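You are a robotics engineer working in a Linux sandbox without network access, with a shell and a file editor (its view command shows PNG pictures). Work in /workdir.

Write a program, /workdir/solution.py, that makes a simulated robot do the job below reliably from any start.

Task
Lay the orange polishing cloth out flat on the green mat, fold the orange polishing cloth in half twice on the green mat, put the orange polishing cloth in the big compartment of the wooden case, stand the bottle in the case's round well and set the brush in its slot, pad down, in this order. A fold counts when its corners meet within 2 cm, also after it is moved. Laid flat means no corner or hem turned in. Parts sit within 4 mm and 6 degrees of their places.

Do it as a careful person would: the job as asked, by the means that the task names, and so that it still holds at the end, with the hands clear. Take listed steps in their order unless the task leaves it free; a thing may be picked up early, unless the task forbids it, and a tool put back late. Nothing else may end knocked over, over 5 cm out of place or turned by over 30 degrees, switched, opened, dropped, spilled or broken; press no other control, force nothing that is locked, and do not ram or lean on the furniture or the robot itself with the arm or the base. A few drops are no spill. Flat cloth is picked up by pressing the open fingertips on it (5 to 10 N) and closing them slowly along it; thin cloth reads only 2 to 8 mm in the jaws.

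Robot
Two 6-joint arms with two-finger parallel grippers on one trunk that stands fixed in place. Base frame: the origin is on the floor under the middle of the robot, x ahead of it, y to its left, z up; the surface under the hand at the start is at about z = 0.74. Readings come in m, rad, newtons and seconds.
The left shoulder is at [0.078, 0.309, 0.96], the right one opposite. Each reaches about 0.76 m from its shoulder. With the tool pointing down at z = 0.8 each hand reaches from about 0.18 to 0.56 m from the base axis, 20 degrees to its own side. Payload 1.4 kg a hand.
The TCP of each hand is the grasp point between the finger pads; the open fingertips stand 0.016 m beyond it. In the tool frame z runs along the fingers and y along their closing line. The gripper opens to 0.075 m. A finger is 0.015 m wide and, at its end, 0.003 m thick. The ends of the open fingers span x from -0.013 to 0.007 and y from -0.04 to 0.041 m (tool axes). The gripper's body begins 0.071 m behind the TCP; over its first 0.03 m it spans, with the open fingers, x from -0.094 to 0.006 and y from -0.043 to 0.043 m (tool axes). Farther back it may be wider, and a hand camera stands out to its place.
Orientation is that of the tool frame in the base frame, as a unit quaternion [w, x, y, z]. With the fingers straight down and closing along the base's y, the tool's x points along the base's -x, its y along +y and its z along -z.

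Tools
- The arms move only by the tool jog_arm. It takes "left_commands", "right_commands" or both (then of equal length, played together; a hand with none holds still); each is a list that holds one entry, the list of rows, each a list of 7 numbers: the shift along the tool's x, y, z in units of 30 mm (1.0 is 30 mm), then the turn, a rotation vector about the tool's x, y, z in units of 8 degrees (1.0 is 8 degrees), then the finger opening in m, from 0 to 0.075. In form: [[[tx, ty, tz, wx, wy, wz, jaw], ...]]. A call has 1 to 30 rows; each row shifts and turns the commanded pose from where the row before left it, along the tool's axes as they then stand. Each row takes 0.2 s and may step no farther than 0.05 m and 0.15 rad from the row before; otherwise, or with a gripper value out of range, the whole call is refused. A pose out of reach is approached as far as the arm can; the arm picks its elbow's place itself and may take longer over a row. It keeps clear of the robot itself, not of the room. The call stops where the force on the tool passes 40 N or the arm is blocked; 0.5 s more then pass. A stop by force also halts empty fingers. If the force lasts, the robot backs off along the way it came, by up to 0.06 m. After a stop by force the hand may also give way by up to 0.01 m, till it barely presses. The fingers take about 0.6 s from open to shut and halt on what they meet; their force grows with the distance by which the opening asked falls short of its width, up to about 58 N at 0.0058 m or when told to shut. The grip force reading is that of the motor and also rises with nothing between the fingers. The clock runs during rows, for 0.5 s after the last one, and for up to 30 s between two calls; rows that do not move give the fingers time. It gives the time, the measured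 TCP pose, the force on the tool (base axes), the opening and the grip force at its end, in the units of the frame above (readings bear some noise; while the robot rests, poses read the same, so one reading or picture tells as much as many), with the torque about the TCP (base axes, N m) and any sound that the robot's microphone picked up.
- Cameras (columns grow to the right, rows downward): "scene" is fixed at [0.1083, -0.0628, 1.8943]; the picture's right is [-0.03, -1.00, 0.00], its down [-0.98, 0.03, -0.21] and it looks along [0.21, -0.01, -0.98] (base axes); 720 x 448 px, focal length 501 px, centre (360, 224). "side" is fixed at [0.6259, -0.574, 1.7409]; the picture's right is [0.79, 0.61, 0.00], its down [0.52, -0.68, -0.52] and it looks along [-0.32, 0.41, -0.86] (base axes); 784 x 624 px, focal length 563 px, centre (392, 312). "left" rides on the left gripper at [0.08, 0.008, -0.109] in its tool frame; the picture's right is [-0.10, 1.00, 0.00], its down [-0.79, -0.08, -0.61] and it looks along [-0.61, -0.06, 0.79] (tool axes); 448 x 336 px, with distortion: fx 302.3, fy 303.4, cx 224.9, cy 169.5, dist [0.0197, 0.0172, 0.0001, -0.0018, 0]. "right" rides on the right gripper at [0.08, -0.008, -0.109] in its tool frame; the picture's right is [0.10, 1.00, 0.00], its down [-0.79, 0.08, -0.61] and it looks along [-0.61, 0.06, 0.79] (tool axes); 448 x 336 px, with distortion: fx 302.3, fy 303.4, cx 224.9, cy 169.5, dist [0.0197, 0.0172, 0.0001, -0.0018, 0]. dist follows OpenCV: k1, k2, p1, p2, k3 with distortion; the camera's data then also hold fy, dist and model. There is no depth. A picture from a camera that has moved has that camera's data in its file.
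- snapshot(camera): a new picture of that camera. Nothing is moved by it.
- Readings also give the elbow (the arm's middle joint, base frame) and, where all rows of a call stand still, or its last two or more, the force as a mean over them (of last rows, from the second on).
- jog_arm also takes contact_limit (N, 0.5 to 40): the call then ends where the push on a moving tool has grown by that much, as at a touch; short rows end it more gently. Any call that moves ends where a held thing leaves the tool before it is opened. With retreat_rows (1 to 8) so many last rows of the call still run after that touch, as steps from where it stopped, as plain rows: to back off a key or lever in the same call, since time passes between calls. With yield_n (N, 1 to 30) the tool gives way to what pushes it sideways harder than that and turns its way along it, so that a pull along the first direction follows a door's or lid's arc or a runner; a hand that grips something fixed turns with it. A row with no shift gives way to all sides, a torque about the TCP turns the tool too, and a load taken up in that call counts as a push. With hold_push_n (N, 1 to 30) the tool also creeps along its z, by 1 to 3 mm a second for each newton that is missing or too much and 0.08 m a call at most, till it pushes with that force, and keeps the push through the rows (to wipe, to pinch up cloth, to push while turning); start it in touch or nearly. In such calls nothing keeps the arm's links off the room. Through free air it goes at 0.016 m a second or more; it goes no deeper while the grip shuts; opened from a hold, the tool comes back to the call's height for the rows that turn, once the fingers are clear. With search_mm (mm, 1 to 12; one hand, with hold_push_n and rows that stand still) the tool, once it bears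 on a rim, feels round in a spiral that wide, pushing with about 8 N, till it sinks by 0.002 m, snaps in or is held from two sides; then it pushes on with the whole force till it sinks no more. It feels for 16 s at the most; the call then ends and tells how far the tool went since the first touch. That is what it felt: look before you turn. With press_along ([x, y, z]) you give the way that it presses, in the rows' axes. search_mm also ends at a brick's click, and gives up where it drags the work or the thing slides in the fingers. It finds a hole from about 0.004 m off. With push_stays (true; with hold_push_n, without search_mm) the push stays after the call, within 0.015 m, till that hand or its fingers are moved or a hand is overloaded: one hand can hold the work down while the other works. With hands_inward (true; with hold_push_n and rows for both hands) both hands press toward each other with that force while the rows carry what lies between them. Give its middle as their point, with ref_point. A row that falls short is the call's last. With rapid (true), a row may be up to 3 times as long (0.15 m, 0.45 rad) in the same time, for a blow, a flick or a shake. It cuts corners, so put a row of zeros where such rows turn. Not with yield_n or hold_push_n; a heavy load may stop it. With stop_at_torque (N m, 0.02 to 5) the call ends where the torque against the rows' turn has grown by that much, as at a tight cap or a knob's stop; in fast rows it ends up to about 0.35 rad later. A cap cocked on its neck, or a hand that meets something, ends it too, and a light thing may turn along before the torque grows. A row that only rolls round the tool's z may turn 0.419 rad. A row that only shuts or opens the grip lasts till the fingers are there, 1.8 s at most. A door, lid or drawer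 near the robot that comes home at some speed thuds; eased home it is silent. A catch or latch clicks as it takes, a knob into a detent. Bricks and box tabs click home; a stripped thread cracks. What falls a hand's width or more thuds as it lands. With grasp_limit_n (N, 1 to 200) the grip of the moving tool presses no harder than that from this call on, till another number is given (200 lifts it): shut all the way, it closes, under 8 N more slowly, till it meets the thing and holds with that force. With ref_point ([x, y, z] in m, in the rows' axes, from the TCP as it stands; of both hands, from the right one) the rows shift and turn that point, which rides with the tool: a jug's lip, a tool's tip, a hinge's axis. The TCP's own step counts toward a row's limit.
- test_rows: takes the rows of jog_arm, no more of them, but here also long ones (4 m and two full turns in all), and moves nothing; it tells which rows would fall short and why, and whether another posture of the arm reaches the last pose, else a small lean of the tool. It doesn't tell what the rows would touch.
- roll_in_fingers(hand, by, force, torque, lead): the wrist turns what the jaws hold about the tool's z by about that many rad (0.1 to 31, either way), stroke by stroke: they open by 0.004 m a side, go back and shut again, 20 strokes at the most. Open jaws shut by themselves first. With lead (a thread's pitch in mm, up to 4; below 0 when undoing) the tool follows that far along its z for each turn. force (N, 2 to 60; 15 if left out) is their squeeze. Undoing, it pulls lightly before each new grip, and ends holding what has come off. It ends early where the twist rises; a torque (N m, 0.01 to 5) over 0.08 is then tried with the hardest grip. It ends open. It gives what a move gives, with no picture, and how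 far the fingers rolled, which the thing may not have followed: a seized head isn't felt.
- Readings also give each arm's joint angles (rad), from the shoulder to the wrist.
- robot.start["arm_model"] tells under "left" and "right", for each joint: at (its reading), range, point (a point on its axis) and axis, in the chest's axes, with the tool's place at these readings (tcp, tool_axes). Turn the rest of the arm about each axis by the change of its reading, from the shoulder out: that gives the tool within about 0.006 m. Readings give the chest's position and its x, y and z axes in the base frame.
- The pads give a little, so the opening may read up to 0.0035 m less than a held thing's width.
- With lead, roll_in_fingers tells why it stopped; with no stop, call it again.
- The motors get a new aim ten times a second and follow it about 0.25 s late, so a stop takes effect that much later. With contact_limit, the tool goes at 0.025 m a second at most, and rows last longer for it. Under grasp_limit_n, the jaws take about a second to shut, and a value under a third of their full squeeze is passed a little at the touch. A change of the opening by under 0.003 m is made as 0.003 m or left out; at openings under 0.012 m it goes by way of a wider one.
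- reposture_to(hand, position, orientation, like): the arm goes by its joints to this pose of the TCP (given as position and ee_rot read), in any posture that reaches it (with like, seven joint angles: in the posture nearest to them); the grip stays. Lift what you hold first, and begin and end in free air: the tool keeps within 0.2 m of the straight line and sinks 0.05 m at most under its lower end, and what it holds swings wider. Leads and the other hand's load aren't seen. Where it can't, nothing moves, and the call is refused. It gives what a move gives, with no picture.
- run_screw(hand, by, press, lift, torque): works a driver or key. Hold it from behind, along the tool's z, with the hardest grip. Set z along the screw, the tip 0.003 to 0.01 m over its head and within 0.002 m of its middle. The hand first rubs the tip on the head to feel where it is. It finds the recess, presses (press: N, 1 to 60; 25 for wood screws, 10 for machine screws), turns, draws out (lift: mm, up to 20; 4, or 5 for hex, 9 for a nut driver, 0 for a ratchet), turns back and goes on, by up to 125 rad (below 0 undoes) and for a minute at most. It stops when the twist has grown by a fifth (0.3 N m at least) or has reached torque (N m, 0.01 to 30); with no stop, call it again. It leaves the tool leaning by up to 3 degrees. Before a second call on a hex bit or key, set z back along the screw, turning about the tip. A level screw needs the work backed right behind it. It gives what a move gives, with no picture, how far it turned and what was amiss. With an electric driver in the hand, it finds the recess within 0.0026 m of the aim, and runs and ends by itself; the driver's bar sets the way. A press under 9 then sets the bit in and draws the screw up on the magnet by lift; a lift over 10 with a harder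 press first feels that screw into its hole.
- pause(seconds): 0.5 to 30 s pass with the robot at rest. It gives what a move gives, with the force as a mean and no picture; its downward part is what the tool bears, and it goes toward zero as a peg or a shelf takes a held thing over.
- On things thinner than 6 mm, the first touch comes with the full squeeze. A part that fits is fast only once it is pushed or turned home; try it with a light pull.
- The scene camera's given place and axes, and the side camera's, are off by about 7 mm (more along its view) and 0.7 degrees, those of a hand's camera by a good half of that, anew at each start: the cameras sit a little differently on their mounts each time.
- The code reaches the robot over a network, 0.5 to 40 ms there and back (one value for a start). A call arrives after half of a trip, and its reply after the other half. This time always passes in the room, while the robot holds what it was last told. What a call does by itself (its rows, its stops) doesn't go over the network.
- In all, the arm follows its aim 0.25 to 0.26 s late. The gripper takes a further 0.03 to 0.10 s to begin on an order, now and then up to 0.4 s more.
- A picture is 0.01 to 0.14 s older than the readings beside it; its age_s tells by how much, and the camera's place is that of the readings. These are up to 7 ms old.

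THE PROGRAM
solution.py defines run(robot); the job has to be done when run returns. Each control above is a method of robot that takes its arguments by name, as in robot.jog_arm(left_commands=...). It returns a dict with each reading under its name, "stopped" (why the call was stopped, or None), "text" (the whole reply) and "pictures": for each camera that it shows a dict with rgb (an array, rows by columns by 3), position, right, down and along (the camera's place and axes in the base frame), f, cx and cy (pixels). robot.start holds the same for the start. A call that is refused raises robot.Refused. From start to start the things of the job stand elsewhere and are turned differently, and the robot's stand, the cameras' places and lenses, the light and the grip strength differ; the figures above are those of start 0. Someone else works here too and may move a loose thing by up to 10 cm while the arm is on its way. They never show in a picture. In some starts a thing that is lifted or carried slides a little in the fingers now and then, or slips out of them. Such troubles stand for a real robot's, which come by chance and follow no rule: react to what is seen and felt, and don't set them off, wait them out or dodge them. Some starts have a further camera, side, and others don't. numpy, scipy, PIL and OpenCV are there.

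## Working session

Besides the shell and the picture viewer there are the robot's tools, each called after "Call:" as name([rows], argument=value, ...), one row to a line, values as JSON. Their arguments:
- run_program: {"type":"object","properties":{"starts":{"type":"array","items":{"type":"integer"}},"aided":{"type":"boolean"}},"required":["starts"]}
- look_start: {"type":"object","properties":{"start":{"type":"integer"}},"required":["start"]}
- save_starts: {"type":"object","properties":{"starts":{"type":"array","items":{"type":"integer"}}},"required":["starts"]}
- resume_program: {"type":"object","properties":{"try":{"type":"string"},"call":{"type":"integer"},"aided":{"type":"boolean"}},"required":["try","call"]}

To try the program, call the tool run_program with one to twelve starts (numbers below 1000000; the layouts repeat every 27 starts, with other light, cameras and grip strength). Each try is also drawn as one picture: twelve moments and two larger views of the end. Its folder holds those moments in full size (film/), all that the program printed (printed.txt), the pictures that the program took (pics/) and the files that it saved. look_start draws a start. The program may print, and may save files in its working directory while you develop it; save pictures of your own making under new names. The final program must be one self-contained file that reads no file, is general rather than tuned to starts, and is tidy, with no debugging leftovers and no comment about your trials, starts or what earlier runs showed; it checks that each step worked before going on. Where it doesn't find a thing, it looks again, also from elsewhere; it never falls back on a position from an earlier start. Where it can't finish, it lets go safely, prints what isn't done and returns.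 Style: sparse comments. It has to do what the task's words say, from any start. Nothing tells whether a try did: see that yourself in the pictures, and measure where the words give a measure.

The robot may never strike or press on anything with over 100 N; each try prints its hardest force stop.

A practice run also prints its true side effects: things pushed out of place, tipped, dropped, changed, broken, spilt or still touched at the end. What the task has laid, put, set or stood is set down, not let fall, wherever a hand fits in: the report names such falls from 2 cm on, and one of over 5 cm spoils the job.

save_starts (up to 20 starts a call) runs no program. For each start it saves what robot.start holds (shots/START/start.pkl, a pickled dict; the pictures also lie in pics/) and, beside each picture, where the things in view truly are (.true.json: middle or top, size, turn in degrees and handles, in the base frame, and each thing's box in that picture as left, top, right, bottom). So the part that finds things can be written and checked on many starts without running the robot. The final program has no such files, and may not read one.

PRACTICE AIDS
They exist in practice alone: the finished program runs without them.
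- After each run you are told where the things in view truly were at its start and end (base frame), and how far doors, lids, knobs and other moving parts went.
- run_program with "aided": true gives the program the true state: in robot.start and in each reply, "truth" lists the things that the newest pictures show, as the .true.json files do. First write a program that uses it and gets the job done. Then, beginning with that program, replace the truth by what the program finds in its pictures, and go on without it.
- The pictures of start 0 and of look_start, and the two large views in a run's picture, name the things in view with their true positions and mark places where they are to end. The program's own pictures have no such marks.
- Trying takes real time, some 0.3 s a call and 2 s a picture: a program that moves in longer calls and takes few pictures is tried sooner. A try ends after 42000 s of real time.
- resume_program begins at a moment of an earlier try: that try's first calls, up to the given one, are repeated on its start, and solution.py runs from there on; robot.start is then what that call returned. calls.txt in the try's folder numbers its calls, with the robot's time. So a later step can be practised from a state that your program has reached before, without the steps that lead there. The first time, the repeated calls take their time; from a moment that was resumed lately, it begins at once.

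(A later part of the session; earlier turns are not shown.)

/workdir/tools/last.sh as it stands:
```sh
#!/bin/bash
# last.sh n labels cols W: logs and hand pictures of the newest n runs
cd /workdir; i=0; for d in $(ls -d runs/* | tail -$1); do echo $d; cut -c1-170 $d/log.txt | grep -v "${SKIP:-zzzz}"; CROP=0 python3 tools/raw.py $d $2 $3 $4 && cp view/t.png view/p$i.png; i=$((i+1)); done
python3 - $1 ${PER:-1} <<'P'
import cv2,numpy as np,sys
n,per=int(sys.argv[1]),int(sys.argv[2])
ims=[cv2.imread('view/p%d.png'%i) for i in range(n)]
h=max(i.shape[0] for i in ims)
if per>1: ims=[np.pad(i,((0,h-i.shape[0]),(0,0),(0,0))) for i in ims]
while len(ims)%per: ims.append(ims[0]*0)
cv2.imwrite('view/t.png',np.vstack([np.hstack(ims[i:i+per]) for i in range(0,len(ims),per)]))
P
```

Call:
resume_program(try="038_start11", call=135, aided=true)

```text
start 11: the program ran to its end; ended at 386 s after 89 calls; force stops 0; side effects: none; picture: runs/088_start11/film.png
truly, at the start (base frame, m): orange polishing cloth middle [0.415, -0.523, 0.706], its own corners [[0.407, -0.431, 0.752], [0.432, -0.469, 0.741], [0.438, -0.526, 0.598], [0.376, -0.551, 0.62]], 15% lying open; green mat top [0.475, -0.105, 0.74], turned -90.0 degrees; big compartment of the wooden case top [0.435, 0.248, 0.75], turned -90.0 degrees; cleaner bottle middle [0.444, 0.488, 0.789], turned -121.0 degrees; record brush middle [0.399, 0.382, 0.76], turned -81.0 degrees; cleaning job tray middle [0.435, 0.26, 0.747], turned -90.0 degrees; wooden case middle [0.435, 0.218, 0.758], turned -90.0 degrees
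truly, at the end (base frame, m): orange polishing cloth middle [0.456, 0.218, 0.767], its own corners [[0.466, 0.33, 0.766], [0.483, 0.271, 0.75], [0.457, 0.114, 0.768], [0.558, 0.157, 0.741]], 39% lying open; green mat top [0.475, -0.105, 0.74], turned -90.0 degrees; big compartment of the wooden case top [0.435, 0.248, 0.75], turned -90.0 degrees; cleaner bottle middle [0.444, 0.488, 0.789], turned -121.0 degrees; record brush middle [0.399, 0.382, 0.76], turned -81.0 degrees; cleaning job tray middle [0.435, 0.26, 0.747], turned -90.0 degrees; wooden case middle [0.435, 0.218, 0.758], turned -90.0 degrees; channel one fader middle [0.434, -0.747, 0.789], slid to 0.0 (shut 0.0, open 0.07); channel two fader middle [0.431, -0.778, 0.789], slid to 0.008 (shut 0.0, open 0.07)
truly, parts that move: channel one fader slides from 0 (shut) to 70 (open) mm: 0 at the start, 0 to 0 on the way, 0 at the end; channel two fader slides from 0 (shut) to 70 (open) mm: 8 at the start, 8 to 8 on the way, 8 at the end; channel three fader slides from 0 (shut) to 70 (open) mm: 4 at the start, 4 to 4 on the way, 4 at the end
```

Call:
resume_program(try="036_start8", call=144, aided=true)

```text
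start 8: the program ran to its end; ended at 394 s after 75 calls; force stops 0; side effects: none; picture: runs/089_start8/film.png
truly, at the start (base frame, m): orange polishing cloth middle [0.462, -0.385, 0.754], its own corners [[0.44, -0.281, 0.741], [0.469, -0.356, 0.741], [0.56, -0.476, 0.741], [0.374, -0.395, 0.741]], 35% lying open; green mat top [0.425, -0.055, 0.74], turned -90.0 degrees; big compartment of the wooden case top [0.385, 0.298, 0.75], turned -90.0 degrees; cleaner bottle middle [0.453, 0.543, 0.789], turned -13.0 degrees; record brush middle [0.349, 0.432, 0.76], turned -81.0 degrees; cleaning job tray middle [0.385, 0.31, 0.747], turned -90.0 degrees; wooden case middle [0.385, 0.268, 0.758], turned -90.0 degrees
truly, at the end (base frame, m): orange polishing cloth middle [0.418, 0.274, 0.763], its own corners [[0.509, 0.216, 0.752], [0.443, 0.368, 0.751], [0.44, 0.372, 0.751], [0.516, 0.216, 0.772]], 35% lying open; green mat top [0.425, -0.055, 0.74], turned -90.0 degrees; big compartment of the wooden case top [0.385, 0.298, 0.75], turned -90.0 degrees; cleaner bottle middle [0.453, 0.543, 0.789], turned -13.0 degrees; record brush middle [0.349, 0.432, 0.76], turned -81.0 degrees; wooden case middle [0.385, 0.268, 0.758], turned -90.0 degrees; cleaning job tray middle [0.385, 0.31, 0.747], turned -90.0 degrees; channel one fader middle [0.384, -0.697, 0.789], slid to 0.0 (shut 0.0, open 0.07); channel two fader middle [0.381, -0.728, 0.789], slid to 0.008 (shut 0.0, open 0.07); channel three fader middle [0.366, -0.755, 0.789], slid to 0.004 (shut 0.0, open 0.07); channel four fader middle [0.351, -0.781, 0.789], slid to 0.0 (shut 0.0, open 0.07); channel five fader middle [0.347, -0.812, 0.789], slid to 0.008 (shut 0.0, open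 0.07)
truly, parts that move: channel one fader slides from 0 (shut) to 70 (open) mm: 0 at the start, 0 to 0 on the way, 0 at the end; channel two fader slides from 0 (shut) to 70 (open) mm: 8 at the start, 8 to 8 on the way, 8 at the end; channel three fader slides from 0 (shut) to 70 (open) mm: 4 at the start, 4 to 4 on the way, 4 at the end; channel four fader slides from 0 (shut) to 70 (open) mm: 0 at the start, 0 to 0 on the way, 0 at the end; channel five fader slides from 0 (shut) to 70 (open) mm: 8 at the start, 8 to 8 on the way, 8 at the end
```

Call:
resume_program(try="038_start14", call=158, aided=true)

```text
start 14: the program ran to its end; ended at 404 s after 75 calls; force stops 0; side effects: none; picture: runs/090_start14/film.png
truly, at the start (base frame, m): orange polishing cloth middle [0.465, -0.309, 0.757], its own corners [[0.476, -0.193, 0.741], [0.47, -0.289, 0.741], [0.515, -0.383, 0.744], [0.474, -0.254, 0.773]], 24% lying open; green mat top [0.525, -0.055, 0.74], turned -90.0 degrees; big compartment of the wooden case top [0.485, 0.298, 0.75], turned -90.0 degrees; cleaner bottle middle [0.523, 0.543, 0.789], turned -73.0 degrees; record brush middle [0.449, 0.432, 0.76], turned -81.0 degrees; cleaning job tray middle [0.485, 0.31, 0.747], turned -90.0 degrees; wooden case middle [0.485, 0.268, 0.758], turned -90.0 degrees
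truly, at the end (base frame, m): orange polishing cloth middle [0.497, 0.301, 0.756], its own corners [[0.538, 0.369, 0.751], [0.543, 0.363, 0.755], [0.568, 0.345, 0.771], [0.568, 0.333, 0.77]], 27% lying open; green mat top [0.525, -0.055, 0.74], turned -90.0 degrees; big compartment of the wooden case top [0.485, 0.298, 0.75], turned -90.0 degrees; cleaner bottle middle [0.523, 0.543, 0.789], turned -73.0 degrees; record brush middle [0.449, 0.432, 0.76], turned -81.0 degrees; wooden case middle [0.485, 0.268, 0.758], turned -90.0 degrees; cleaning job tray middle [0.485, 0.31, 0.747], turned -90.0 degrees; channel one fader middle [0.484, -0.698, 0.789], slid to 0.0 (shut 0.0, open 0.07); channel two fader middle [0.481, -0.728, 0.789], slid to 0.008 (shut 0.0, open 0.07); channel three fader middle [0.466, -0.755, 0.789], slid to 0.004 (shut 0.0, open 0.07); channel four fader middle [0.451, -0.781, 0.789], slid to 0.0 (shut 0.0, open 0.07)
truly, parts that move: channel one fader slides from 0 (shut) to 70 (open) mm: 0 at the start, 0 to 0 on the way, 0 at the end; channel two fader slides from 0 (shut) to 70 (open) mm: 8 at the start, 8 to 8 on the way, 8 at the end; channel three fader slides from 0 (shut) to 70 (open) mm: 4 at the start, 4 to 4 on the way, 4 at the end; channel four fader slides from 0 (shut) to 70 (open) mm: 0 at the start, 0 to 0 on the way, 0 at the end; channel five fader slides from 0 (shut) to 70 (open) mm: 8 at the start, 8 to 8 on the way, 8 at the end; channel six fader slides from 0 (shut) to 70 (open) mm: 4 at the start, 4 to 4 on the way, 4 at the end; effect fader slides from 0 (shut) to 70 (open) mm: 0 at the start, 0 to 0 on the way, 0 at the end
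```

```bash
cd /workdir; SKIP='unmoved\|hang\|down\|left the tool\|case\|extents\|tool\|TWICE\|end open\|tilt\|pinched1' tools/last.sh 4 f,bay 7 228
```

```text
runs/087_start0
   offs [[[1,4,0,-4],[1,-2,1,3]],[[2,3,1,1],[-1,2,2,0]],[[2,2,1,3],[1,2,2,3]]] [[-11, 153], [-7, -60]]
[125 211s] fold_once [66, 5, 68] open 0.52 top 21 [[-115,116,1],[141,128,1],[127,127,12],[-116,88,6]] w [251, 258]
   PAIRS [28, 18, 18, 28]
   offs [[[-1,2,0,0],[1,-1,2,-8]],[[3,-2,1,10],[0,2,3,-4]],[[2,-3,1,5],[1,3,3,-10]]] [[13, 112], [17, 7]]
[132 224s] both open 0.43 top 29 [[-73,137,1],[137,103,1],[120,111,12],[-77,116,5]] w [19, 19]
[144 240s] fold_twice [100, 122, 10] open 0.28 top 27 [[5,128,4],[39,105,1],[19,114,13],[8,108,1]] w [239, 239]
   SPREAD 41
[154 258s] shut open 0.24 top 38 [[-6,127,4],[20,105,1],[-9,120,15],[4,109,1]] w [34, 239]
[166 276s] pack None open 0.27 top 37 [[-17,428,13],[8,409,11],[-33,428,26],[18,395,11]] w [247, 239]
   bay 12 [137, 147] [76, 77]
   PACKED True 63
runs/088_start11
   offs [[[-2,2,2,2],[1,-2,0,-4]],[[0,0,3,2],[2,-1,1,-1]],[[1,0,2,2],[2,-1,1,0]]] [[-5, 148], [-4, -67]]
   ! 160 left hand out of reach, approached as far as the arm can: row 2 (row 2: the arm would meet the other arm; short by 0.014 m and 0.0 rad)
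[163 265s] fold_once [69, 4, 72] open 0.50 top 13 [[118,73,9],[-134,64,1],[-139,57,1],[111,77,2]] w [234, 234]
   PAIRS [11, 9, 9, 11]
   offs [[[-2,3,2,0],[2,-3,1,1]],[[-1,0,3,8],[3,-2,2,-6]],[[-1,0,4,10],[3,-2,2,-5]]] [[-10, 56], [-3, -49]]
[170 282s] both open 0.44 top 31 [[98,72,8],[-123,59,1],[-130,54,1],[100,71,2]] w [26, 29]
[182 303s] fold_twice [98, 107, 18] open 0.29 top 28 [[3,64,4],[-14,76,3],[30,37,1],[34,33,1]] w [243, 240]
   SPREAD 64
[192 321s] shut open 0.28 top 30 [[-8,65,10],[-15,75,3],[29,36,1],[29,33,1]] w [16, 240]
[204 340s] pack None open 0.39 top 63 [[-9,435,26],[8,376,10],[-18,219,28],[83,262,1]] w [253, 240]
runs/089_start8
   offs [[[-1,3,0,-3],[2,-4,0,5]],[[-1,2,2,-1],[-1,-1,1,-3]],[[-1,2,2,-2],[-1,-2,1,-3]]] [[-3, 147], [-5, -65]]
   ! 167 left hand out of reach, approached as far as the arm can: row 5 (row 5: the arm would meet the other arm; short by 0.009 m and 0.0 rad)
  setback fold_once a move was cut short
   ! 169 left hand out of reach, approached as far as the arm can: row 1 (row 1: the arm would meet the other arm; short by 0.026 m and 0.0 rad)
[172 297s] fold_once [66, 5, 67] open 0.51 top 14 [[-116,29,1],[-110,31,4],[141,41,1],[138,43,1]] w [254, 251]
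   PAIRS [7, 7, 4, 4]
   offs [[[-1,1,1,-7],[-1,-2,0,0]],[[0,-1,3,-3],[-1,1,2,-2]],[[0,-1,3,-2],[1,2,3,-6]]] [[13, 25], [18, -82]]
[179 320s] both open 0.46 top 31 [[-112,17,1],[-95,28,2],[122,39,1],[134,32,2]] w [19, 19]
[191 337s] fold_twice [95, 112, 17] open 0.29 top 27 [[84,-4,1],[49,33,1],[60,31,1],[88,-2,1]] w [239, 239]
   SPREAD 52
[201 356s] shut open 0.28 top 28 [[84,-4,1],[50,34,1],[53,33,1],[86,-2,1]] w [15, 239]
[213 375s] pack None open 0.35 top 64 [[84,271,12],[18,423,11],[15,427,11],[91,271,32]] w [248, 239]
   bay 49 [186, 193] [114, 119]
   PACKED False 175
runs/090_start14
   offs [[[-4,4,0,-7],[1,-3,-1,5]],[[-2,3,1,0],[0,-1,1,3]],[[-1,3,2,7],[0,-1,2,1]]] [[-15, 156], [-5, -61]]
[186 307s] fold_once [72, 6, 69] open 0.52 top 13 [[-147,31,12],[102,41,1],[114,36,1],[-143,35,1]] w [248, 252]
   PAIRS [12, 13, 13, 12]
   offs [[[-4,3,0,-1],[-1,-1,0,1]],[[0,0,2,10],[1,1,2,-6]],[[-3,1,3,0],[1,1,3,-2]]] [[-16, 22], [-14, -78]]
[193 331s] both open 0.47 top 26 [[-126,32,11],[90,34,1],[107,27,1],[-145,18,1]] w [19, 22]
[205 347s] fold_twice [91, 116, 14] open 0.28 top 22 [[-14,36,1],[-8,35,5],[17,18,1],[-4,-12,1]] w [237, 241]
   SPREAD 49
[215 366s] shut open 0.28 top 24 [[-6,37,1],[-7,35,4],[23,18,1],[5,-11,1]] w [19, 241]
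[227 384s] pack [289, 122, 69] open 0.27 top 40 [[16,424,11],[21,418,15],[46,400,31],[46,388,30]] w [252, 241]
   bay 19 [154, 132] [87, 70]
   PACKED False 51
```

View /workdir/view/t.png

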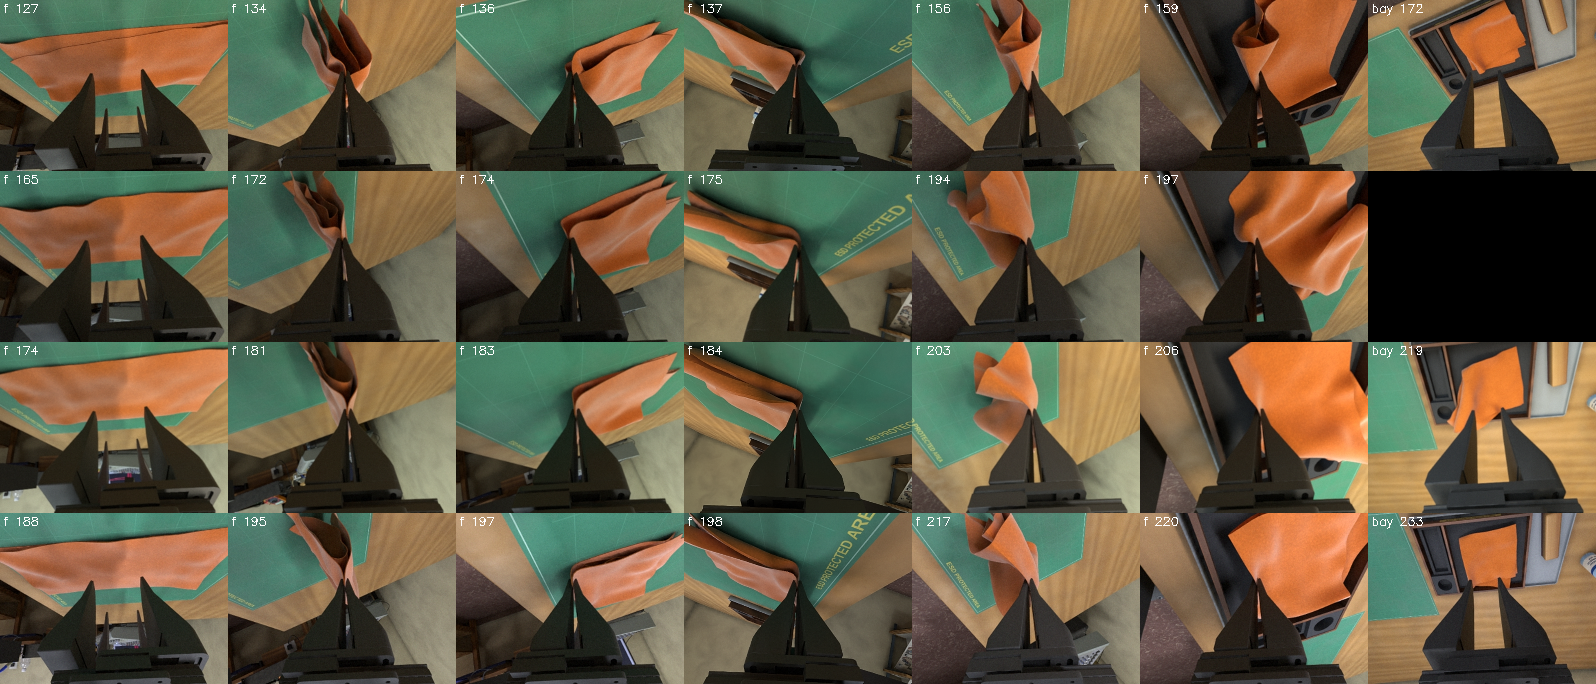

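```bash
cd /workdir && ls && wc -l src/*.py | tail -70 && cat src/e_fold.py
```

```text
pics
runs
shots
solution.py
src
src_bak_060
start0
tools
view
   593 src/a_core.py
   199 src/b_hands.py
   125 src/c_see.py
   246 src/d_spread.py
    91 src/dev.py
   233 src/e_fold.py
    47 src/exp1.py
    36 src/exp10.py
    16 src/exp11.py
    21 src/exp12.py
    22 src/exp13.py
     4 src/exp14.py
    15 src/exp15.py
    21 src/exp16.py
    29 src/exp17.py
    18 src/exp18.py
     5 src/exp19.py
    19 src/exp2.py
    19 src/exp20.py
    30 src/exp21.py
    27 src/exp22.py
    21 src/exp23.py
    21 src/exp24.py
    40 src/exp25.py
    46 src/exp26.py
    66 src/exp27.py
    49 src/exp28.py
    28 src/exp29.py
    60 src/exp3.py
    33 src/exp30.py
    57 src/exp31.py
    51 src/exp32.py
    11 src/exp33.py
    23 src/exp34.py
    34 src/exp35.py
    27 src/exp36.py
    47 src/exp37.py
    72 src/exp38.py
    37 src/exp4.py
    16 src/exp40.py
    18 src/exp41.py
    30 src/exp42.py
    31 src/exp43.py
    10 src/exp44.py
    36 src/exp45.py
    21 src/exp46.py
    21 src/exp47.py
    20 src/exp48.py
     8 src/exp49.py
    25 src/exp5.py
    38 src/exp50.py
    19 src/exp51.py
    36 src/exp6.py
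    28 src/exp7.py
     5 src/exp8.py
    50 src/exp9.py
    49 src/exp_cal.py
   191 src/f_things.py
   237 src/g_stow.py
    31 src/k.py
    45 src/kin0.py
   167 src/old_fold.py
    54 src/x_util.py
  3725 total


# ---------------------------------------------------------------- folding and packing the cloth

FLAT, STRIP, SQUARE = (SIDE, SIDE), (SIDE, SIDE / 2), (SIDE / 2, SIDE / 2)
PSI, CY, CD = 0.05, -0.16, -0.09  # DEV
INSET = 0.014
IL, TL, G1, CL, SK, SR, CX = 0.011, 0.35, 0.046, 0.55, -0.4, 0, 0.008  # DEV


def unmoved(view, shape):
    """Whether a hand's camera still finds the cloth where the survey did."""
    cloth, bare = (view.sample(mask, shape.grid.points(0.004)) > 0.5 for mask in cloth_pixels(view))
    depth = ndi.distance_transform_edt(shape.mask) - ndi.distance_transform_edt(~shape.mask)
    depth *= shape.grid.step
    steep = np.linalg.norm(shape.grid.xy - view.pos[:2], axis=-1) < 1.6 * (view.pos[2] - TABLE)
    wrong = steep & (bare & (depth > 0.012) | cloth & (depth < -0.015) & (depth > -0.035))
    print('   unmoved', int(wrong.sum() * shape.grid.step ** 2 * 1e6))  # DEV
    return wrong.sum() * shape.grid.step ** 2 < 0.0005


def pinch_middle(rig, places, gap=GAP):
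    if not pinch(rig, places, gap, 7.0, ease=True):
        iron(rig, places)
        raise Setback("the pinch missed the cloth")


def fold_once(rig, shape):
    """Both hands lift the cloth by its middle line, give it a quarter turn and lay one half on the other."""
    mat, places, beside = rig.mat, {}, rig.home(rig.right)
    corners = shape.box()[0]
    hems = {side: (corners[1, side] + corners[-1, side]) / 2 for side in (1, -1)}
    centre, across = (hems[1] + hems[-1]) / 2, unit(hems[1] - hems[-1])
    yaw = heading(across) - np.pi / 2
    for arm, inset, least in ((rig.left, IL, TL), (rig.right, 0.028, 0.0)):
        xy = rim(shape, centre, arm.sign * across) - arm.sign * inset * across
        R = pinch_tool(rig, arm, xy, yaw - np.pi / 2, 0.3, least, beside, [0])
        must(R is not None, "the cloth is out of reach")
        print('   tool %s %.2f %.2f' % (arm.side, facing(R), np.arccos(-R[2, 2])))  # DEV
        places[arm], arm.body, beside = (xy, R), wrap(yaw - facing(R)), tipped(xy, 0, R)
    must(hover(rig, places, GAP) and all(unmoved(rig.look(arm), shape) for arm in places), "the cloth has been moved")
    pinch_middle(rig, places, G1)
    shot(rig, rig.left, 'g'); shot(rig, rig.right, 'g'); say(rig, 'pinched1')  # DEV
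    span, middle = between(rig) + 0.006, (tip(rig.left) + tip(rig.right))[:2] / 2

    def go(path, **options):
        must(rig.move({arm: [reach(rig, arm, xy + arm.sign * span / 2 * way(turn + np.pi / 2), height, turn - arm.body,
                                   least, skew * (turn - yaw)) for xy, height, turn in path]
                       for arm, least, skew in ((rig.left, CL, SK), (rig.right, 0.2, SR))}, **options))

    handy = np.array([0.47, np.interp(mat.centre[0], (0.515, 0.575), (-0.145, -0.04))])
    crease = mat.point(*np.clip(mat.local(handy), (-0.025, -0.075), (0.008, 0.015)))
    turn = mat.yaw + np.pi / 2 + PSI
    go([(middle, 0.06, yaw), (middle, 0.135, yaw)], speed=0.1)
    go([(middle + (crease + 0.18 * way(turn) - middle) * t, 0.135, yaw + (turn - yaw) * t)
        for t in np.linspace(0, 1, 17)[1:]], speed=0.15, rest=4)
    shot(rig, 'side' if 'side' in rig.fixed else 'scene', 'g'); say(rig, 'hang1')  # DEV
    arc = (0.165, 0.105), (0.11, 0.09), (0.06, 0.06), (0.025, 0.03), (0, 0.008)
    go([(crease + s * way(turn), height, turn) for s, height in arc], speed=0.1, rest=1)
    shot(rig, rig.left, 'g'); say(rig, 'down1')  # DEV
    unclasp(rig, rig.arms, 0.02)
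    go([(crease - s * way(turn), height, turn) for s, height in ((0.035, 0.01), (0.045, 0.07))], speed=0.08)


def rim(shape, centre, outward):
    """The middle of the outline's side that faces this way."""
    d = shape.ring - centre
    far = (d @ outward)[(np.abs(cross(d, outward)) < 0.03) & (d @ outward > 0.03)]
    must(len(far), "the cloth has been moved")
    return centre + np.median(far) * outward


def fold_twice(rig, shape):
    """Both hands lift the strip by its middle line, the left by the lower layer's hem; as one, they lay half on half."""
    left, right, mat = rig.left, rig.right, rig.mat
    centre, yaw, _ = shape.misfit(STRIP)
    ahead, across = way(yaw), way(yaw + np.pi / 2)
    hem, crease = rim(shape, centre, across), rim(shape, centre, -across)
    tilt = next((t for t in np.arange(0.6, 0.3, -0.02) if clear(rig, tipped(hem - INSET * across, 0, tool(yaw - np.pi / 2, t)))), 0.3)
    places = {left: (hem - INSET * across, tool(yaw - np.pi / 2, tilt)),
              right: (crease + 0.007 * across, tool(yaw + np.pi / 2, 0.6))}
    must(all(arm.margin(tipped(xy, 0, R)) > 0.02 for arm, (xy, R) in places.items()), "the cloth is out of reach")
    must(rig.swing({arm: tipped(xy, 0.04, R) for arm, (xy, R) in places.items()}, jaw=GAP))
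    view = rig.look(left)
    keep(rig, 'f', [view])  # DEV
    must(unmoved(view, shape), "the cloth has been moved")
    print('   tilt L %.2f' % tilt, mm(rim(Shape([view], Grid(hem, 0.06, 0.0005)), centre, across) - hem))  # DEV
    places[left] = rim(Shape([view], Grid(hem, 0.06, 0.0005)), centre, across) - INSET * across, places[left][1]
    pinch_middle(rig, places)
    say(rig, 'both')  # DEV
    middle = (tip(left) + tip(right)) / 2
    holds = {arm: (arm.pose[0] - at(middle, middle[2]) + arm.sign * 0.001 * np.r_[across, 0], arm.pose[1])
             for arm in rig.arms}

    def pair(xy, height, least):
        options = []
        for lean in np.arange(least, 0.75, 0.05):
            T = rot(-lean * np.r_[across, 0])
            poses = {arm: (at(xy, height) + T @ p, T @ R) for arm, (p, R) in holds.items()}
            options.append((min(0.12, *(arm.margin(pose) for arm, pose in poses.items())), poses))
        return max(options, key=lambda option: option[0])[1]

    def go(path, **options):
        poses = [pair(*stop) for stop in path]
        must(rig.move({arm: [stop[arm] for stop in poses] for arm in rig.arms}, **options))

    end = mat.point(np.clip(0.38 - mat.centre[0], -0.115, -0.05), np.clip(mat.local(middle)[1] - 0.125 * ahead[1], -0.1, 0.1))
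    go([(middle, 0.065, 0.0), (middle, 0.125, 0.3), (end + 0.17 * ahead, 0.125, 0.3)], speed=0.1, rest=2)
    shot(rig, left, 'f'); say(rig, 'hang2')  # DEV
    arc = (0.165, 0.1), (0.11, 0.09), (0.06, 0.06), (0.025, 0.03), (0, 0.012)
    go([(end + s * ahead, height, 0.3) for s, height in arc], speed=0.1, rest=1)
    shot(rig, left, 'f'); shot(rig, right, 'f'); say(rig, 'down2')  # DEV
    unclasp(rig, rig.arms, 0.024)
    go([(end - s * ahead, height, 0.3) for s, height in ((0.035, 0.018), (0.045, 0.07))], speed=0.08)


def pack(rig, shape):
    """The left hand gets a finger under the second crease and lays the cloth in the bay, tail first."""
    arm, stack, gap = rig.left, 0.006, 0.05
    centre, yaw, _ = shape.misfit(SQUARE)
    ahead = way(yaw)
    inner = centre + ahead * (np.percentile((shape.ring - centre) @ ahead, 10) + gap - 0.008)
    square = wrap(heading(rig.case.R[:, 0]), np.pi)

    def closing(width, tilt, rise=0.0):
        lean = np.arcsin(min(stack / (width + 0.003), 0.55))
        R, toe = tool(yaw - np.pi / 2, tilt, lean), np.array([min(0.005, 0.04 * tilt - 0.003), width / 2, TIP])
        return (at(inner, min(stack, np.sin(lean) * (width + 0.003)) + rise) - R @ toe, R), toe

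    def over_bay(path, tilt):
        return [tipped(rig.case.point(BAY) + x * way(square) + 0.004 * way(square + np.pi / 2), height,
                       tool(square - np.pi / 2, tilt, lean)) for x, height, lean in path]

    def bearing(width, push):
        pose, toe = closing(width, tilt)
        return arm.pressing(pose, push, toe)

    tilt = max(np.arange(0, 0.55, 0.05), key=lambda t: min(0.12, *(arm.margin(closing(w, t)[0]) for w in (gap, 0.006))))
    print('   tilt pack %.2f' % tilt)  # DEV
    must(arm.margin(closing(gap, tilt)[0]) > 0.03, "the cloth is out of reach")
    must(hover(rig, {arm: (centre, tool(yaw - np.pi / 2, tilt))}, gap) and unmoved(rig.look(arm), shape), "the cloth has been moved")
    must(rig.move({arm: [closing(gap, tilt, rise)[0] for rise in (0.04, 0.006)]}, speed=0.1))
    rig.send({arm: [(bearing(gap, push), gap) for push in (0, 2.5, 5, 5)]
              + [(bearing(width, 5), width) for width in np.arange(gap - 0.004, 0.011, -0.004)]
              + [(bearing(0.006, 5), 0)] * 2})
    say(rig, 'shut')  # DEV
    must(clasps(arm), "the left hand missed the crease")
    here = tip(arm)[:2]
    must(rig.move({arm: [tipped(here + s * ahead, height, tool(yaw - np.pi / 2, tilt, lean))
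                         for s, height, lean in ((0, 0.03, 0.5), (0.05, 0.135, 0.45), (0.05, 0.16, 0.5))]}, speed=0.1))
    shot(rig, arm, 'f'); say(rig, 'hang3')  # DEV
    must(rig.move({arm: over_bay([(0.11, 0.16, 0.7), (0.11, 0.115, 0.7)], tilt)}, speed=0.15, rest=2))
    arc = (0.065, 0.105, 0.55), (0.015, 0.072, 0.4), (-0.02, 0.042, 0.3), (-0.043, 0.024, 0.3)
    must(rig.move({arm: over_bay(arc, tilt)}, speed=0.1, rest=1))
    shot(rig, arm, 'f'); say(rig, 'down3')  # DEV
    unclasp(rig, [arm], 0.018)
    rig.move({arm: over_bay([(-0.055, 0.026, 0.3), (-0.075, 0.045, 0.3), (-0.075, 0.1, 0.3)], tilt)}, speed=0.08)


def on_case(rig):
    """The cloth in or on the case, whose wood is of its hue but darker."""
    view = inspect(rig, rig.left, at(rig.case.point(BAY), FLOOR), 0.22)
    keep(rig, 'bay', [view])  # DEV
    return Shape([view], Grid(rig.case.point((0, 0)), 0.24, 0.001), height=FLOOR + 0.004, dimmest=-0.55)


def is_packed(rig):
    locate_case(rig)
    shape = on_case(rig)
    if shape.area > 0.001: print('   bay', mm(shape.misfit(SQUARE)[2]), mm(np.ptp(shape.ring, axis=0)), mm(np.abs([rig.case.local(xy) - BAY for xy in shape.ring]).max(0)))  # DEV
    return shape.fits(SQUARE, 0.014) and max(np.abs(rig.case.local(xy) - BAY).max() for xy in shape.ring) < 0.083


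def fetch(rig):
    """Takes hold of the cloth if it lies in the case or on top of it."""
    arm = rig.left
    for _ in range(3):
        locate_case(rig)
        on_table = survey(rig).area
        shape = on_case(rig)
        local = np.abs((shape.grid.xy - rig.case.point(BAY)) @ rig.case.R[:2, :2]).max(-1)
        depth = ndi.distance_transform_edt(shape.mask) * shape.grid.step
        in_bay = depth * (local < 0.045)
        if in_bay.max() > 0.02:
            depth, floor = in_bay, FLOOR
        elif on_table < 0.003 and depth.max() > 0.015:
            floor = RIM
        else:
            return
        xy = shape.grid.xy.reshape(-1, 2)[np.argmax(depth)]
        R = reach(rig, arm, xy, floor, arm.bearing(xy), 0.1)[1]
        rig.swing({arm: tipped(xy, 0.09, R)}, jaw=GAP)
        if pinch(rig, {arm: (xy, R)}, GAP, 6.0, floor + 0.003):
            arm.body = 0.0
            carry(rig, {arm: [[*xy, 0.28, facing(R)]]})
            return
        release(rig, [arm])


def advance(rig, step, shape, size):
    """Tries the step, and again if the cloth is left as it was; returns the outline that comes of it."""
    for _ in range(3):
        try:
            step(rig, shape)
            done = True
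        except Setback as setback:
            print('  setback', step.__name__, setback)  # DEV
            must(not any(arm.holding for arm in rig.arms), setback)
            done = False
        release(rig, rig.arms)
        shape = survey(rig)
        say(rig, step.__name__ + ' %s' % (mm([shape.misfit(z)[2] for z in (FLAT, STRIP, SQUARE)]) if shape.area > 0.001 else None))  # DEV
        if shape.area > 0.001: print('   extents', mm(cv2.minAreaRect(shape.ring.astype(np.float32))[1]), 'yaw %.2f' % shape.misfit(size)[1])  # DEV
        if done or not shape.fits(size, 0.007 if size == FLAT else 0.012):
            break
    return shape


def fold_and_pack(rig):
    for _ in range(10):
        try:
            shape = advance(rig, fold_once, spread(rig), FLAT)
            must(shape.fits(STRIP, 0.011), "the first fold is askew")
            shape = advance(rig, fold_twice, shape, STRIP)
            must(shape.fits(SQUARE, 0.011), "the second fold is askew")
            advance(rig, pack, shape, SQUARE)
            if is_packed(rig):
                return
        except Setback as setback:
            print('Spreading the cloth anew:', setback)
        if not any(arm.holding for arm in rig.arms):
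            fetch(rig)
    raise Failed("the cloth would not stay folded")
```

```bash
cd /workdir && cat src/b_hands.py
```

```text
# ---------------------------------------------------------------- fingertips on the table

POINT = np.array([0.005, 0, TIP])
HULL = np.array([[0.115, 0.03, -0.085], [0.115, -0.03, -0.085], [-0.094, 0.043, -0.071],
                 [-0.094, -0.043, -0.071], [0.006, 0.043, -0.071], [0.006, -0.043, -0.071]])
BALLS = np.array([[-0.01, 0, -0.035, 0.028], [-0.045, 0, -0.1, 0.055], [-0.045, 0, -0.165, 0.067],
                  [-0.05, 0, -0.23, 0.065], [0.085, 0, -0.11, 0.035]])
ROLL = 1.8
GAP = 0.046


def tipped(xy, height, R):
    """The pose that puts the fingertips at this place."""
    return at(xy, height) - R @ POINT, R


def tip(arm):
    p, R = arm.pose
    return p + R @ POINT - at([0, 0])


def facing(R):
    """The yaw of an orientation, whatever its lean."""
    axis = np.cross(R[:, 2], -UP)
    upright = rot(unit(axis) * np.arctan2(norm(axis), -R[2, 2])) @ R
    return heading(-upright[:, 0])


def clear(rig, pose):
    """Whether the gripper's body and camera keep off the table, the things on it and the trunk."""
    p, R = pose
    hull = p + HULL @ R.T - at([0, 0])
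    floor = np.zeros(len(hull))
    for centre, half, top in rig.obstacles:
        floor = np.where((np.abs(hull[:, :2] - centre) < half + 0.02).all(1), np.maximum(floor, top), floor)
    wrist, lens = p + R @ WRIST, p + R @ BALLS[4, :3]
    return ((hull[:, 2] - floor).min() > 0.008 and (wrist[0] > 0.22 or wrist[2] > 1.03)
            and (lens[0] > 0.2 or lens[2] > 0.93 or abs(lens[1]) > 0.38))


def apart(poses):
    """The gap between the two hands."""
    sets = []
    for arm, (p, R) in poses.items():
        pivots = arm.chain(arm.joints((p, R))[0])[1]
        sets.append((np.vstack([p + BALLS[:, :3] @ R.T, pivots[3], (pivots[2] + pivots[3]) / 2]),
                     np.r_[BALLS[:, 3], 0.053, 0.045]))
    (a, ra), (b, rb) = sets
    return (np.linalg.norm(a[:, None] - b, axis=2) - ra[:, None] - rb).min()


def rollable(arm, xy, yaw):
    return arm.bearing(xy) + np.clip(wrap(yaw - arm.bearing(xy)), -ROLL, ROLL)


def reach(rig, arm, xy, height, yaw, least=0.0, skew=0.0):
    """Fingertips at this place, leaning by `least` or as much more as is needed; `skew` keeps the wrist to its side."""
    out = arm.bearing(xy) - arm.sign * skew
    axis = np.array([np.sin(out), -np.cos(out), 0])
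    upright, best = tool(rollable(arm, xy, yaw)), None
    for tilt in np.r_[np.arange(least, 1.45, 0.04), np.arange(least - 0.04, -0.6, -0.04)]:
        pose = tipped(xy, height, rot(tilt * axis) @ upright)
        margin = arm.margin(pose) if clear(rig, pose) else -9
        if margin > 0.12:
            return pose
        if best is None or margin > best[0]:
            best = margin, pose
    return best[1]


def carry(rig, paths, speed=0.2, least=0.3, skew=0.0, **options):
    """Takes fingertips through waypoints (x, y, height, yaw); `least` and `skew` hold for both hands, or come in pairs."""
    least, skew = (dict(zip(rig.arms, np.broadcast_to(value, 2))) for value in (least, skew))
    last = {arm: np.r_[arm.aim[0] + arm.aim[1] @ POINT - at([0, 0]), facing(arm.aim[1])] for arm in paths}
    tilt = {arm: np.arccos(min(1, -arm.aim[1][2, 2])) for arm in paths}
    goals = {arm: [] for arm in paths}
    for i in range(max(len(path) for path in paths.values())):
        ends = {arm: np.array(path[min(i, len(path) - 1)], float) for arm, path in paths.items()}
        for arm in paths:
            for w in (last[arm], ends[arm]):
                w[3] = rollable(arm, w, w[3])
        count = max(max(norm(ends[a][:3] - last[a][:3]) / (0.2 * speed), abs(ends[a][3] - last[a][3]) / 0.11)
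                    for a in paths)
        count = max(1, int(np.ceil(count)))
        for arm, k in product(paths, range(count)):
            w = last[arm] + (ends[arm] - last[arm]) * (k + 1) / count
            tilt[arm] += np.clip(least[arm] - tilt[arm], -0.07, 0.07)
            goals[arm].append(reach(rig, arm, w[:2], w[2], w[3], tilt[arm], skew[arm]))
        last = ends
    return rig.move(goals, speed=0.21, **options)


def pinch_tool(rig, arm, xy, ridge, slack=0.7, least=0.0, beside=None, flips=(0, np.pi)):
    """An orientation that sets both fingertips down, about `ridge` running between them, or None."""
    out, other = arm.bearing(xy), rig.other(arm)
    options = product(flips, np.linspace(-slack, slack, 2 * int(slack / 0.1) + 1), np.arange(least, 0.66, 0.05))
    options = sorted(options, key=lambda o: 2 * abs(o[1]) + 1.2 * o[2] + 0.3 * abs(wrap(ridge + o[0] + o[1] - out)))
    for margin, (flip, turn, tilt) in product((0.1, 0.04), options):
        yaw = ridge + flip + turn
        if abs(wrap(yaw - out)) < ROLL + 0.15 * (len(flips) == 1):
            R = tool(yaw, tilt * np.sign(np.cos(yaw - out)))
            low = tipped(xy, 0, R)
            if (arm.margin(low) > margin and arm.margin(tipped(xy, 0.03, R)) > margin - 0.02 and clear(rig, low)
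                    and apart({arm: low, other: beside or other.aim}) > 0.015):
                return R
    return None


def hover(rig, places, gap, height=0.07):
    """Holds each hand over its place so that its camera has the place in sight."""
    poses = {}
    for arm, (xy, R) in places.items():
        sight = R @ unit([-0.36, 0, 1])
        p = at(xy) - R @ arm.lens
        poses[arm] = p + sight * (TABLE + height - (p + R @ POINT)[2]) / sight[2], R
        if arm.margin(poses[arm]) < 0.02 or not clear(rig, poses[arm]):
            poses[arm] = reach(rig, arm, xy, height, facing(R), np.arccos(min(1, -R[2, 2])))
    return rig.swing(poses, jaw=gap)


EASE, LIGHT = 0.027, 0.3  # DEV


def pinch(rig, places, gap=GAP, push=6.0, floor=0.0, ease=False):
    """Each arm presses its open fingertips on the cloth at its (xy, orientation) and shuts them.
    With `ease` they stop pressing once the ridge stands, which keeps it in their middle."""
    def bear(steps):
        rig.send({arm: [(arm.pressing(tipped(xy, floor, R), force), jaw) for force, jaw in steps]
                  for arm, (xy, R) in places.items()})
        offs.append([mm(tip(a) - [*xy, 0]) + [round(1000 * a.pose[1][2, 1])] for a, (xy, R) in places.items()])  # DEV

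    offs = []  # DEV
    down = {arm: [tipped(xy, floor + h, R) for h in (0.03, 0.008)] for arm, (xy, R) in places.items()}
    if not rig.move(down, speed=0.12, jaw=gap):
        return False
    bear([(force, gap) for force in np.linspace(0, push, 4)])
    if ease:
        rest = gap - EASE
        bear([(push, jaw) for jaw in np.linspace(gap, rest, 6)[1:]] + [(LIGHT, rest)] * 3)
        bear([(LIGHT, jaw) for jaw in np.linspace(rest, 0, 5)[1:]])
        print('   offs', str(offs).replace(' ', ''), [mm(xy - rig.mat.centre) for xy, R in places.values()])  # DEV
    else:
        rig.grip(list(places), 0, 4)
    rig.move({arm: tipped(xy, floor + 0.015, R) for arm, (xy, R) in places.items()}, speed=0.1)
    return all([clasps(arm) for arm in places])


def clasps(arm):
    """Whether there is cloth in the shut jaws; if so, each move from now on watches that it stays."""
    arm.holding = 0.0007 if arm.width > 0.0007 else 0.0
    return bool(arm.holding)


def unclasp(rig, arms, gap):
    for arm in arms:
        arm.holding = 0.0
    rig.grip(arms, gap, 2)


def back_off(rig, arms):
    """Draws each hand back along its fingers and up."""
    poses = {arm: arm.aim for arm in arms if tip(arm)[2] < 0.13}
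    if poses:
        rig.swing({arm: (p - 0.04 * R[:, 2] + UP * max(0.01, 0.06 - tip(arm)[2]), R) for arm, (p, R) in poses.items()})


def let_go(rig, arms, gap=0.025):
    unclasp(rig, arms, gap)
    back_off(rig, arms)


def iron(rig, places, gap=GAP + 0.004, shift=(0, 0), push=2.5):
    """Undoes a pinch: the fingertips bear lightly on the cloth and spread it as they open."""
    rig.move({arm: tipped(xy, 0.006, R) for arm, (xy, R) in places.items()}, speed=0.1)
    for arm in places:
        arm.holding = 0.0
    rig.send({arm: [(arm.pressing(tipped(xy + t * np.array(shift), 0, R), push), t * gap)
                    for t in (0, 0, 0.25, 0.5, 0.75, 1, 1)] for arm, (xy, R) in places.items()})
    rig.move({arm: [tipped(xy + shift, h, R) for h in (0.01, 0.04)] for arm, (xy, R) in places.items()}, speed=0.12)


def stroke(rig, strokes):
    """Each arm sets its shut fingertips on the cloth and drags it along its (from, to, force)."""
    tools = {}
    for arm, (start, end, _) in strokes.items():
        far = max(start, end, key=lambda xy: norm(xy - arm.base))
        yaw = arm.bearing(far) - 1.5 * arm.sign * (norm(far - arm.base) > 0.57)
        tools[arm] = reach(rig, arm, far, 0.01, yaw, 0.3)[1]
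    rig.swing({arm: reach(rig, arm, strokes[arm][0], 0.06, facing(R), np.arccos(-R[2, 2]))
               for arm, R in tools.items()}, jaw=0)
    rig.move({arm: [tipped(strokes[arm][0], h, R) for h in (0.03, 0.006)] for arm, R in tools.items()}, speed=0.12)
    count = 1 + int(max(norm(end - start) for start, end, _ in strokes.values()) / 0.01)
    shares = np.r_[0, 0, np.arange(1, count + 1) / count, 1]
    rig.send({arm: [(arm.pressing(tipped(start + (end - start) * t, 0, tools[arm]), push), 0) for t in shares]
              for arm, (start, end, push) in strokes.items()})
    rig.move({arm: [tipped(strokes[arm][1], h, R) for h in (0.01, 0.03)] for arm, R in tools.items()}, speed=0.12)
    rig.park()
```

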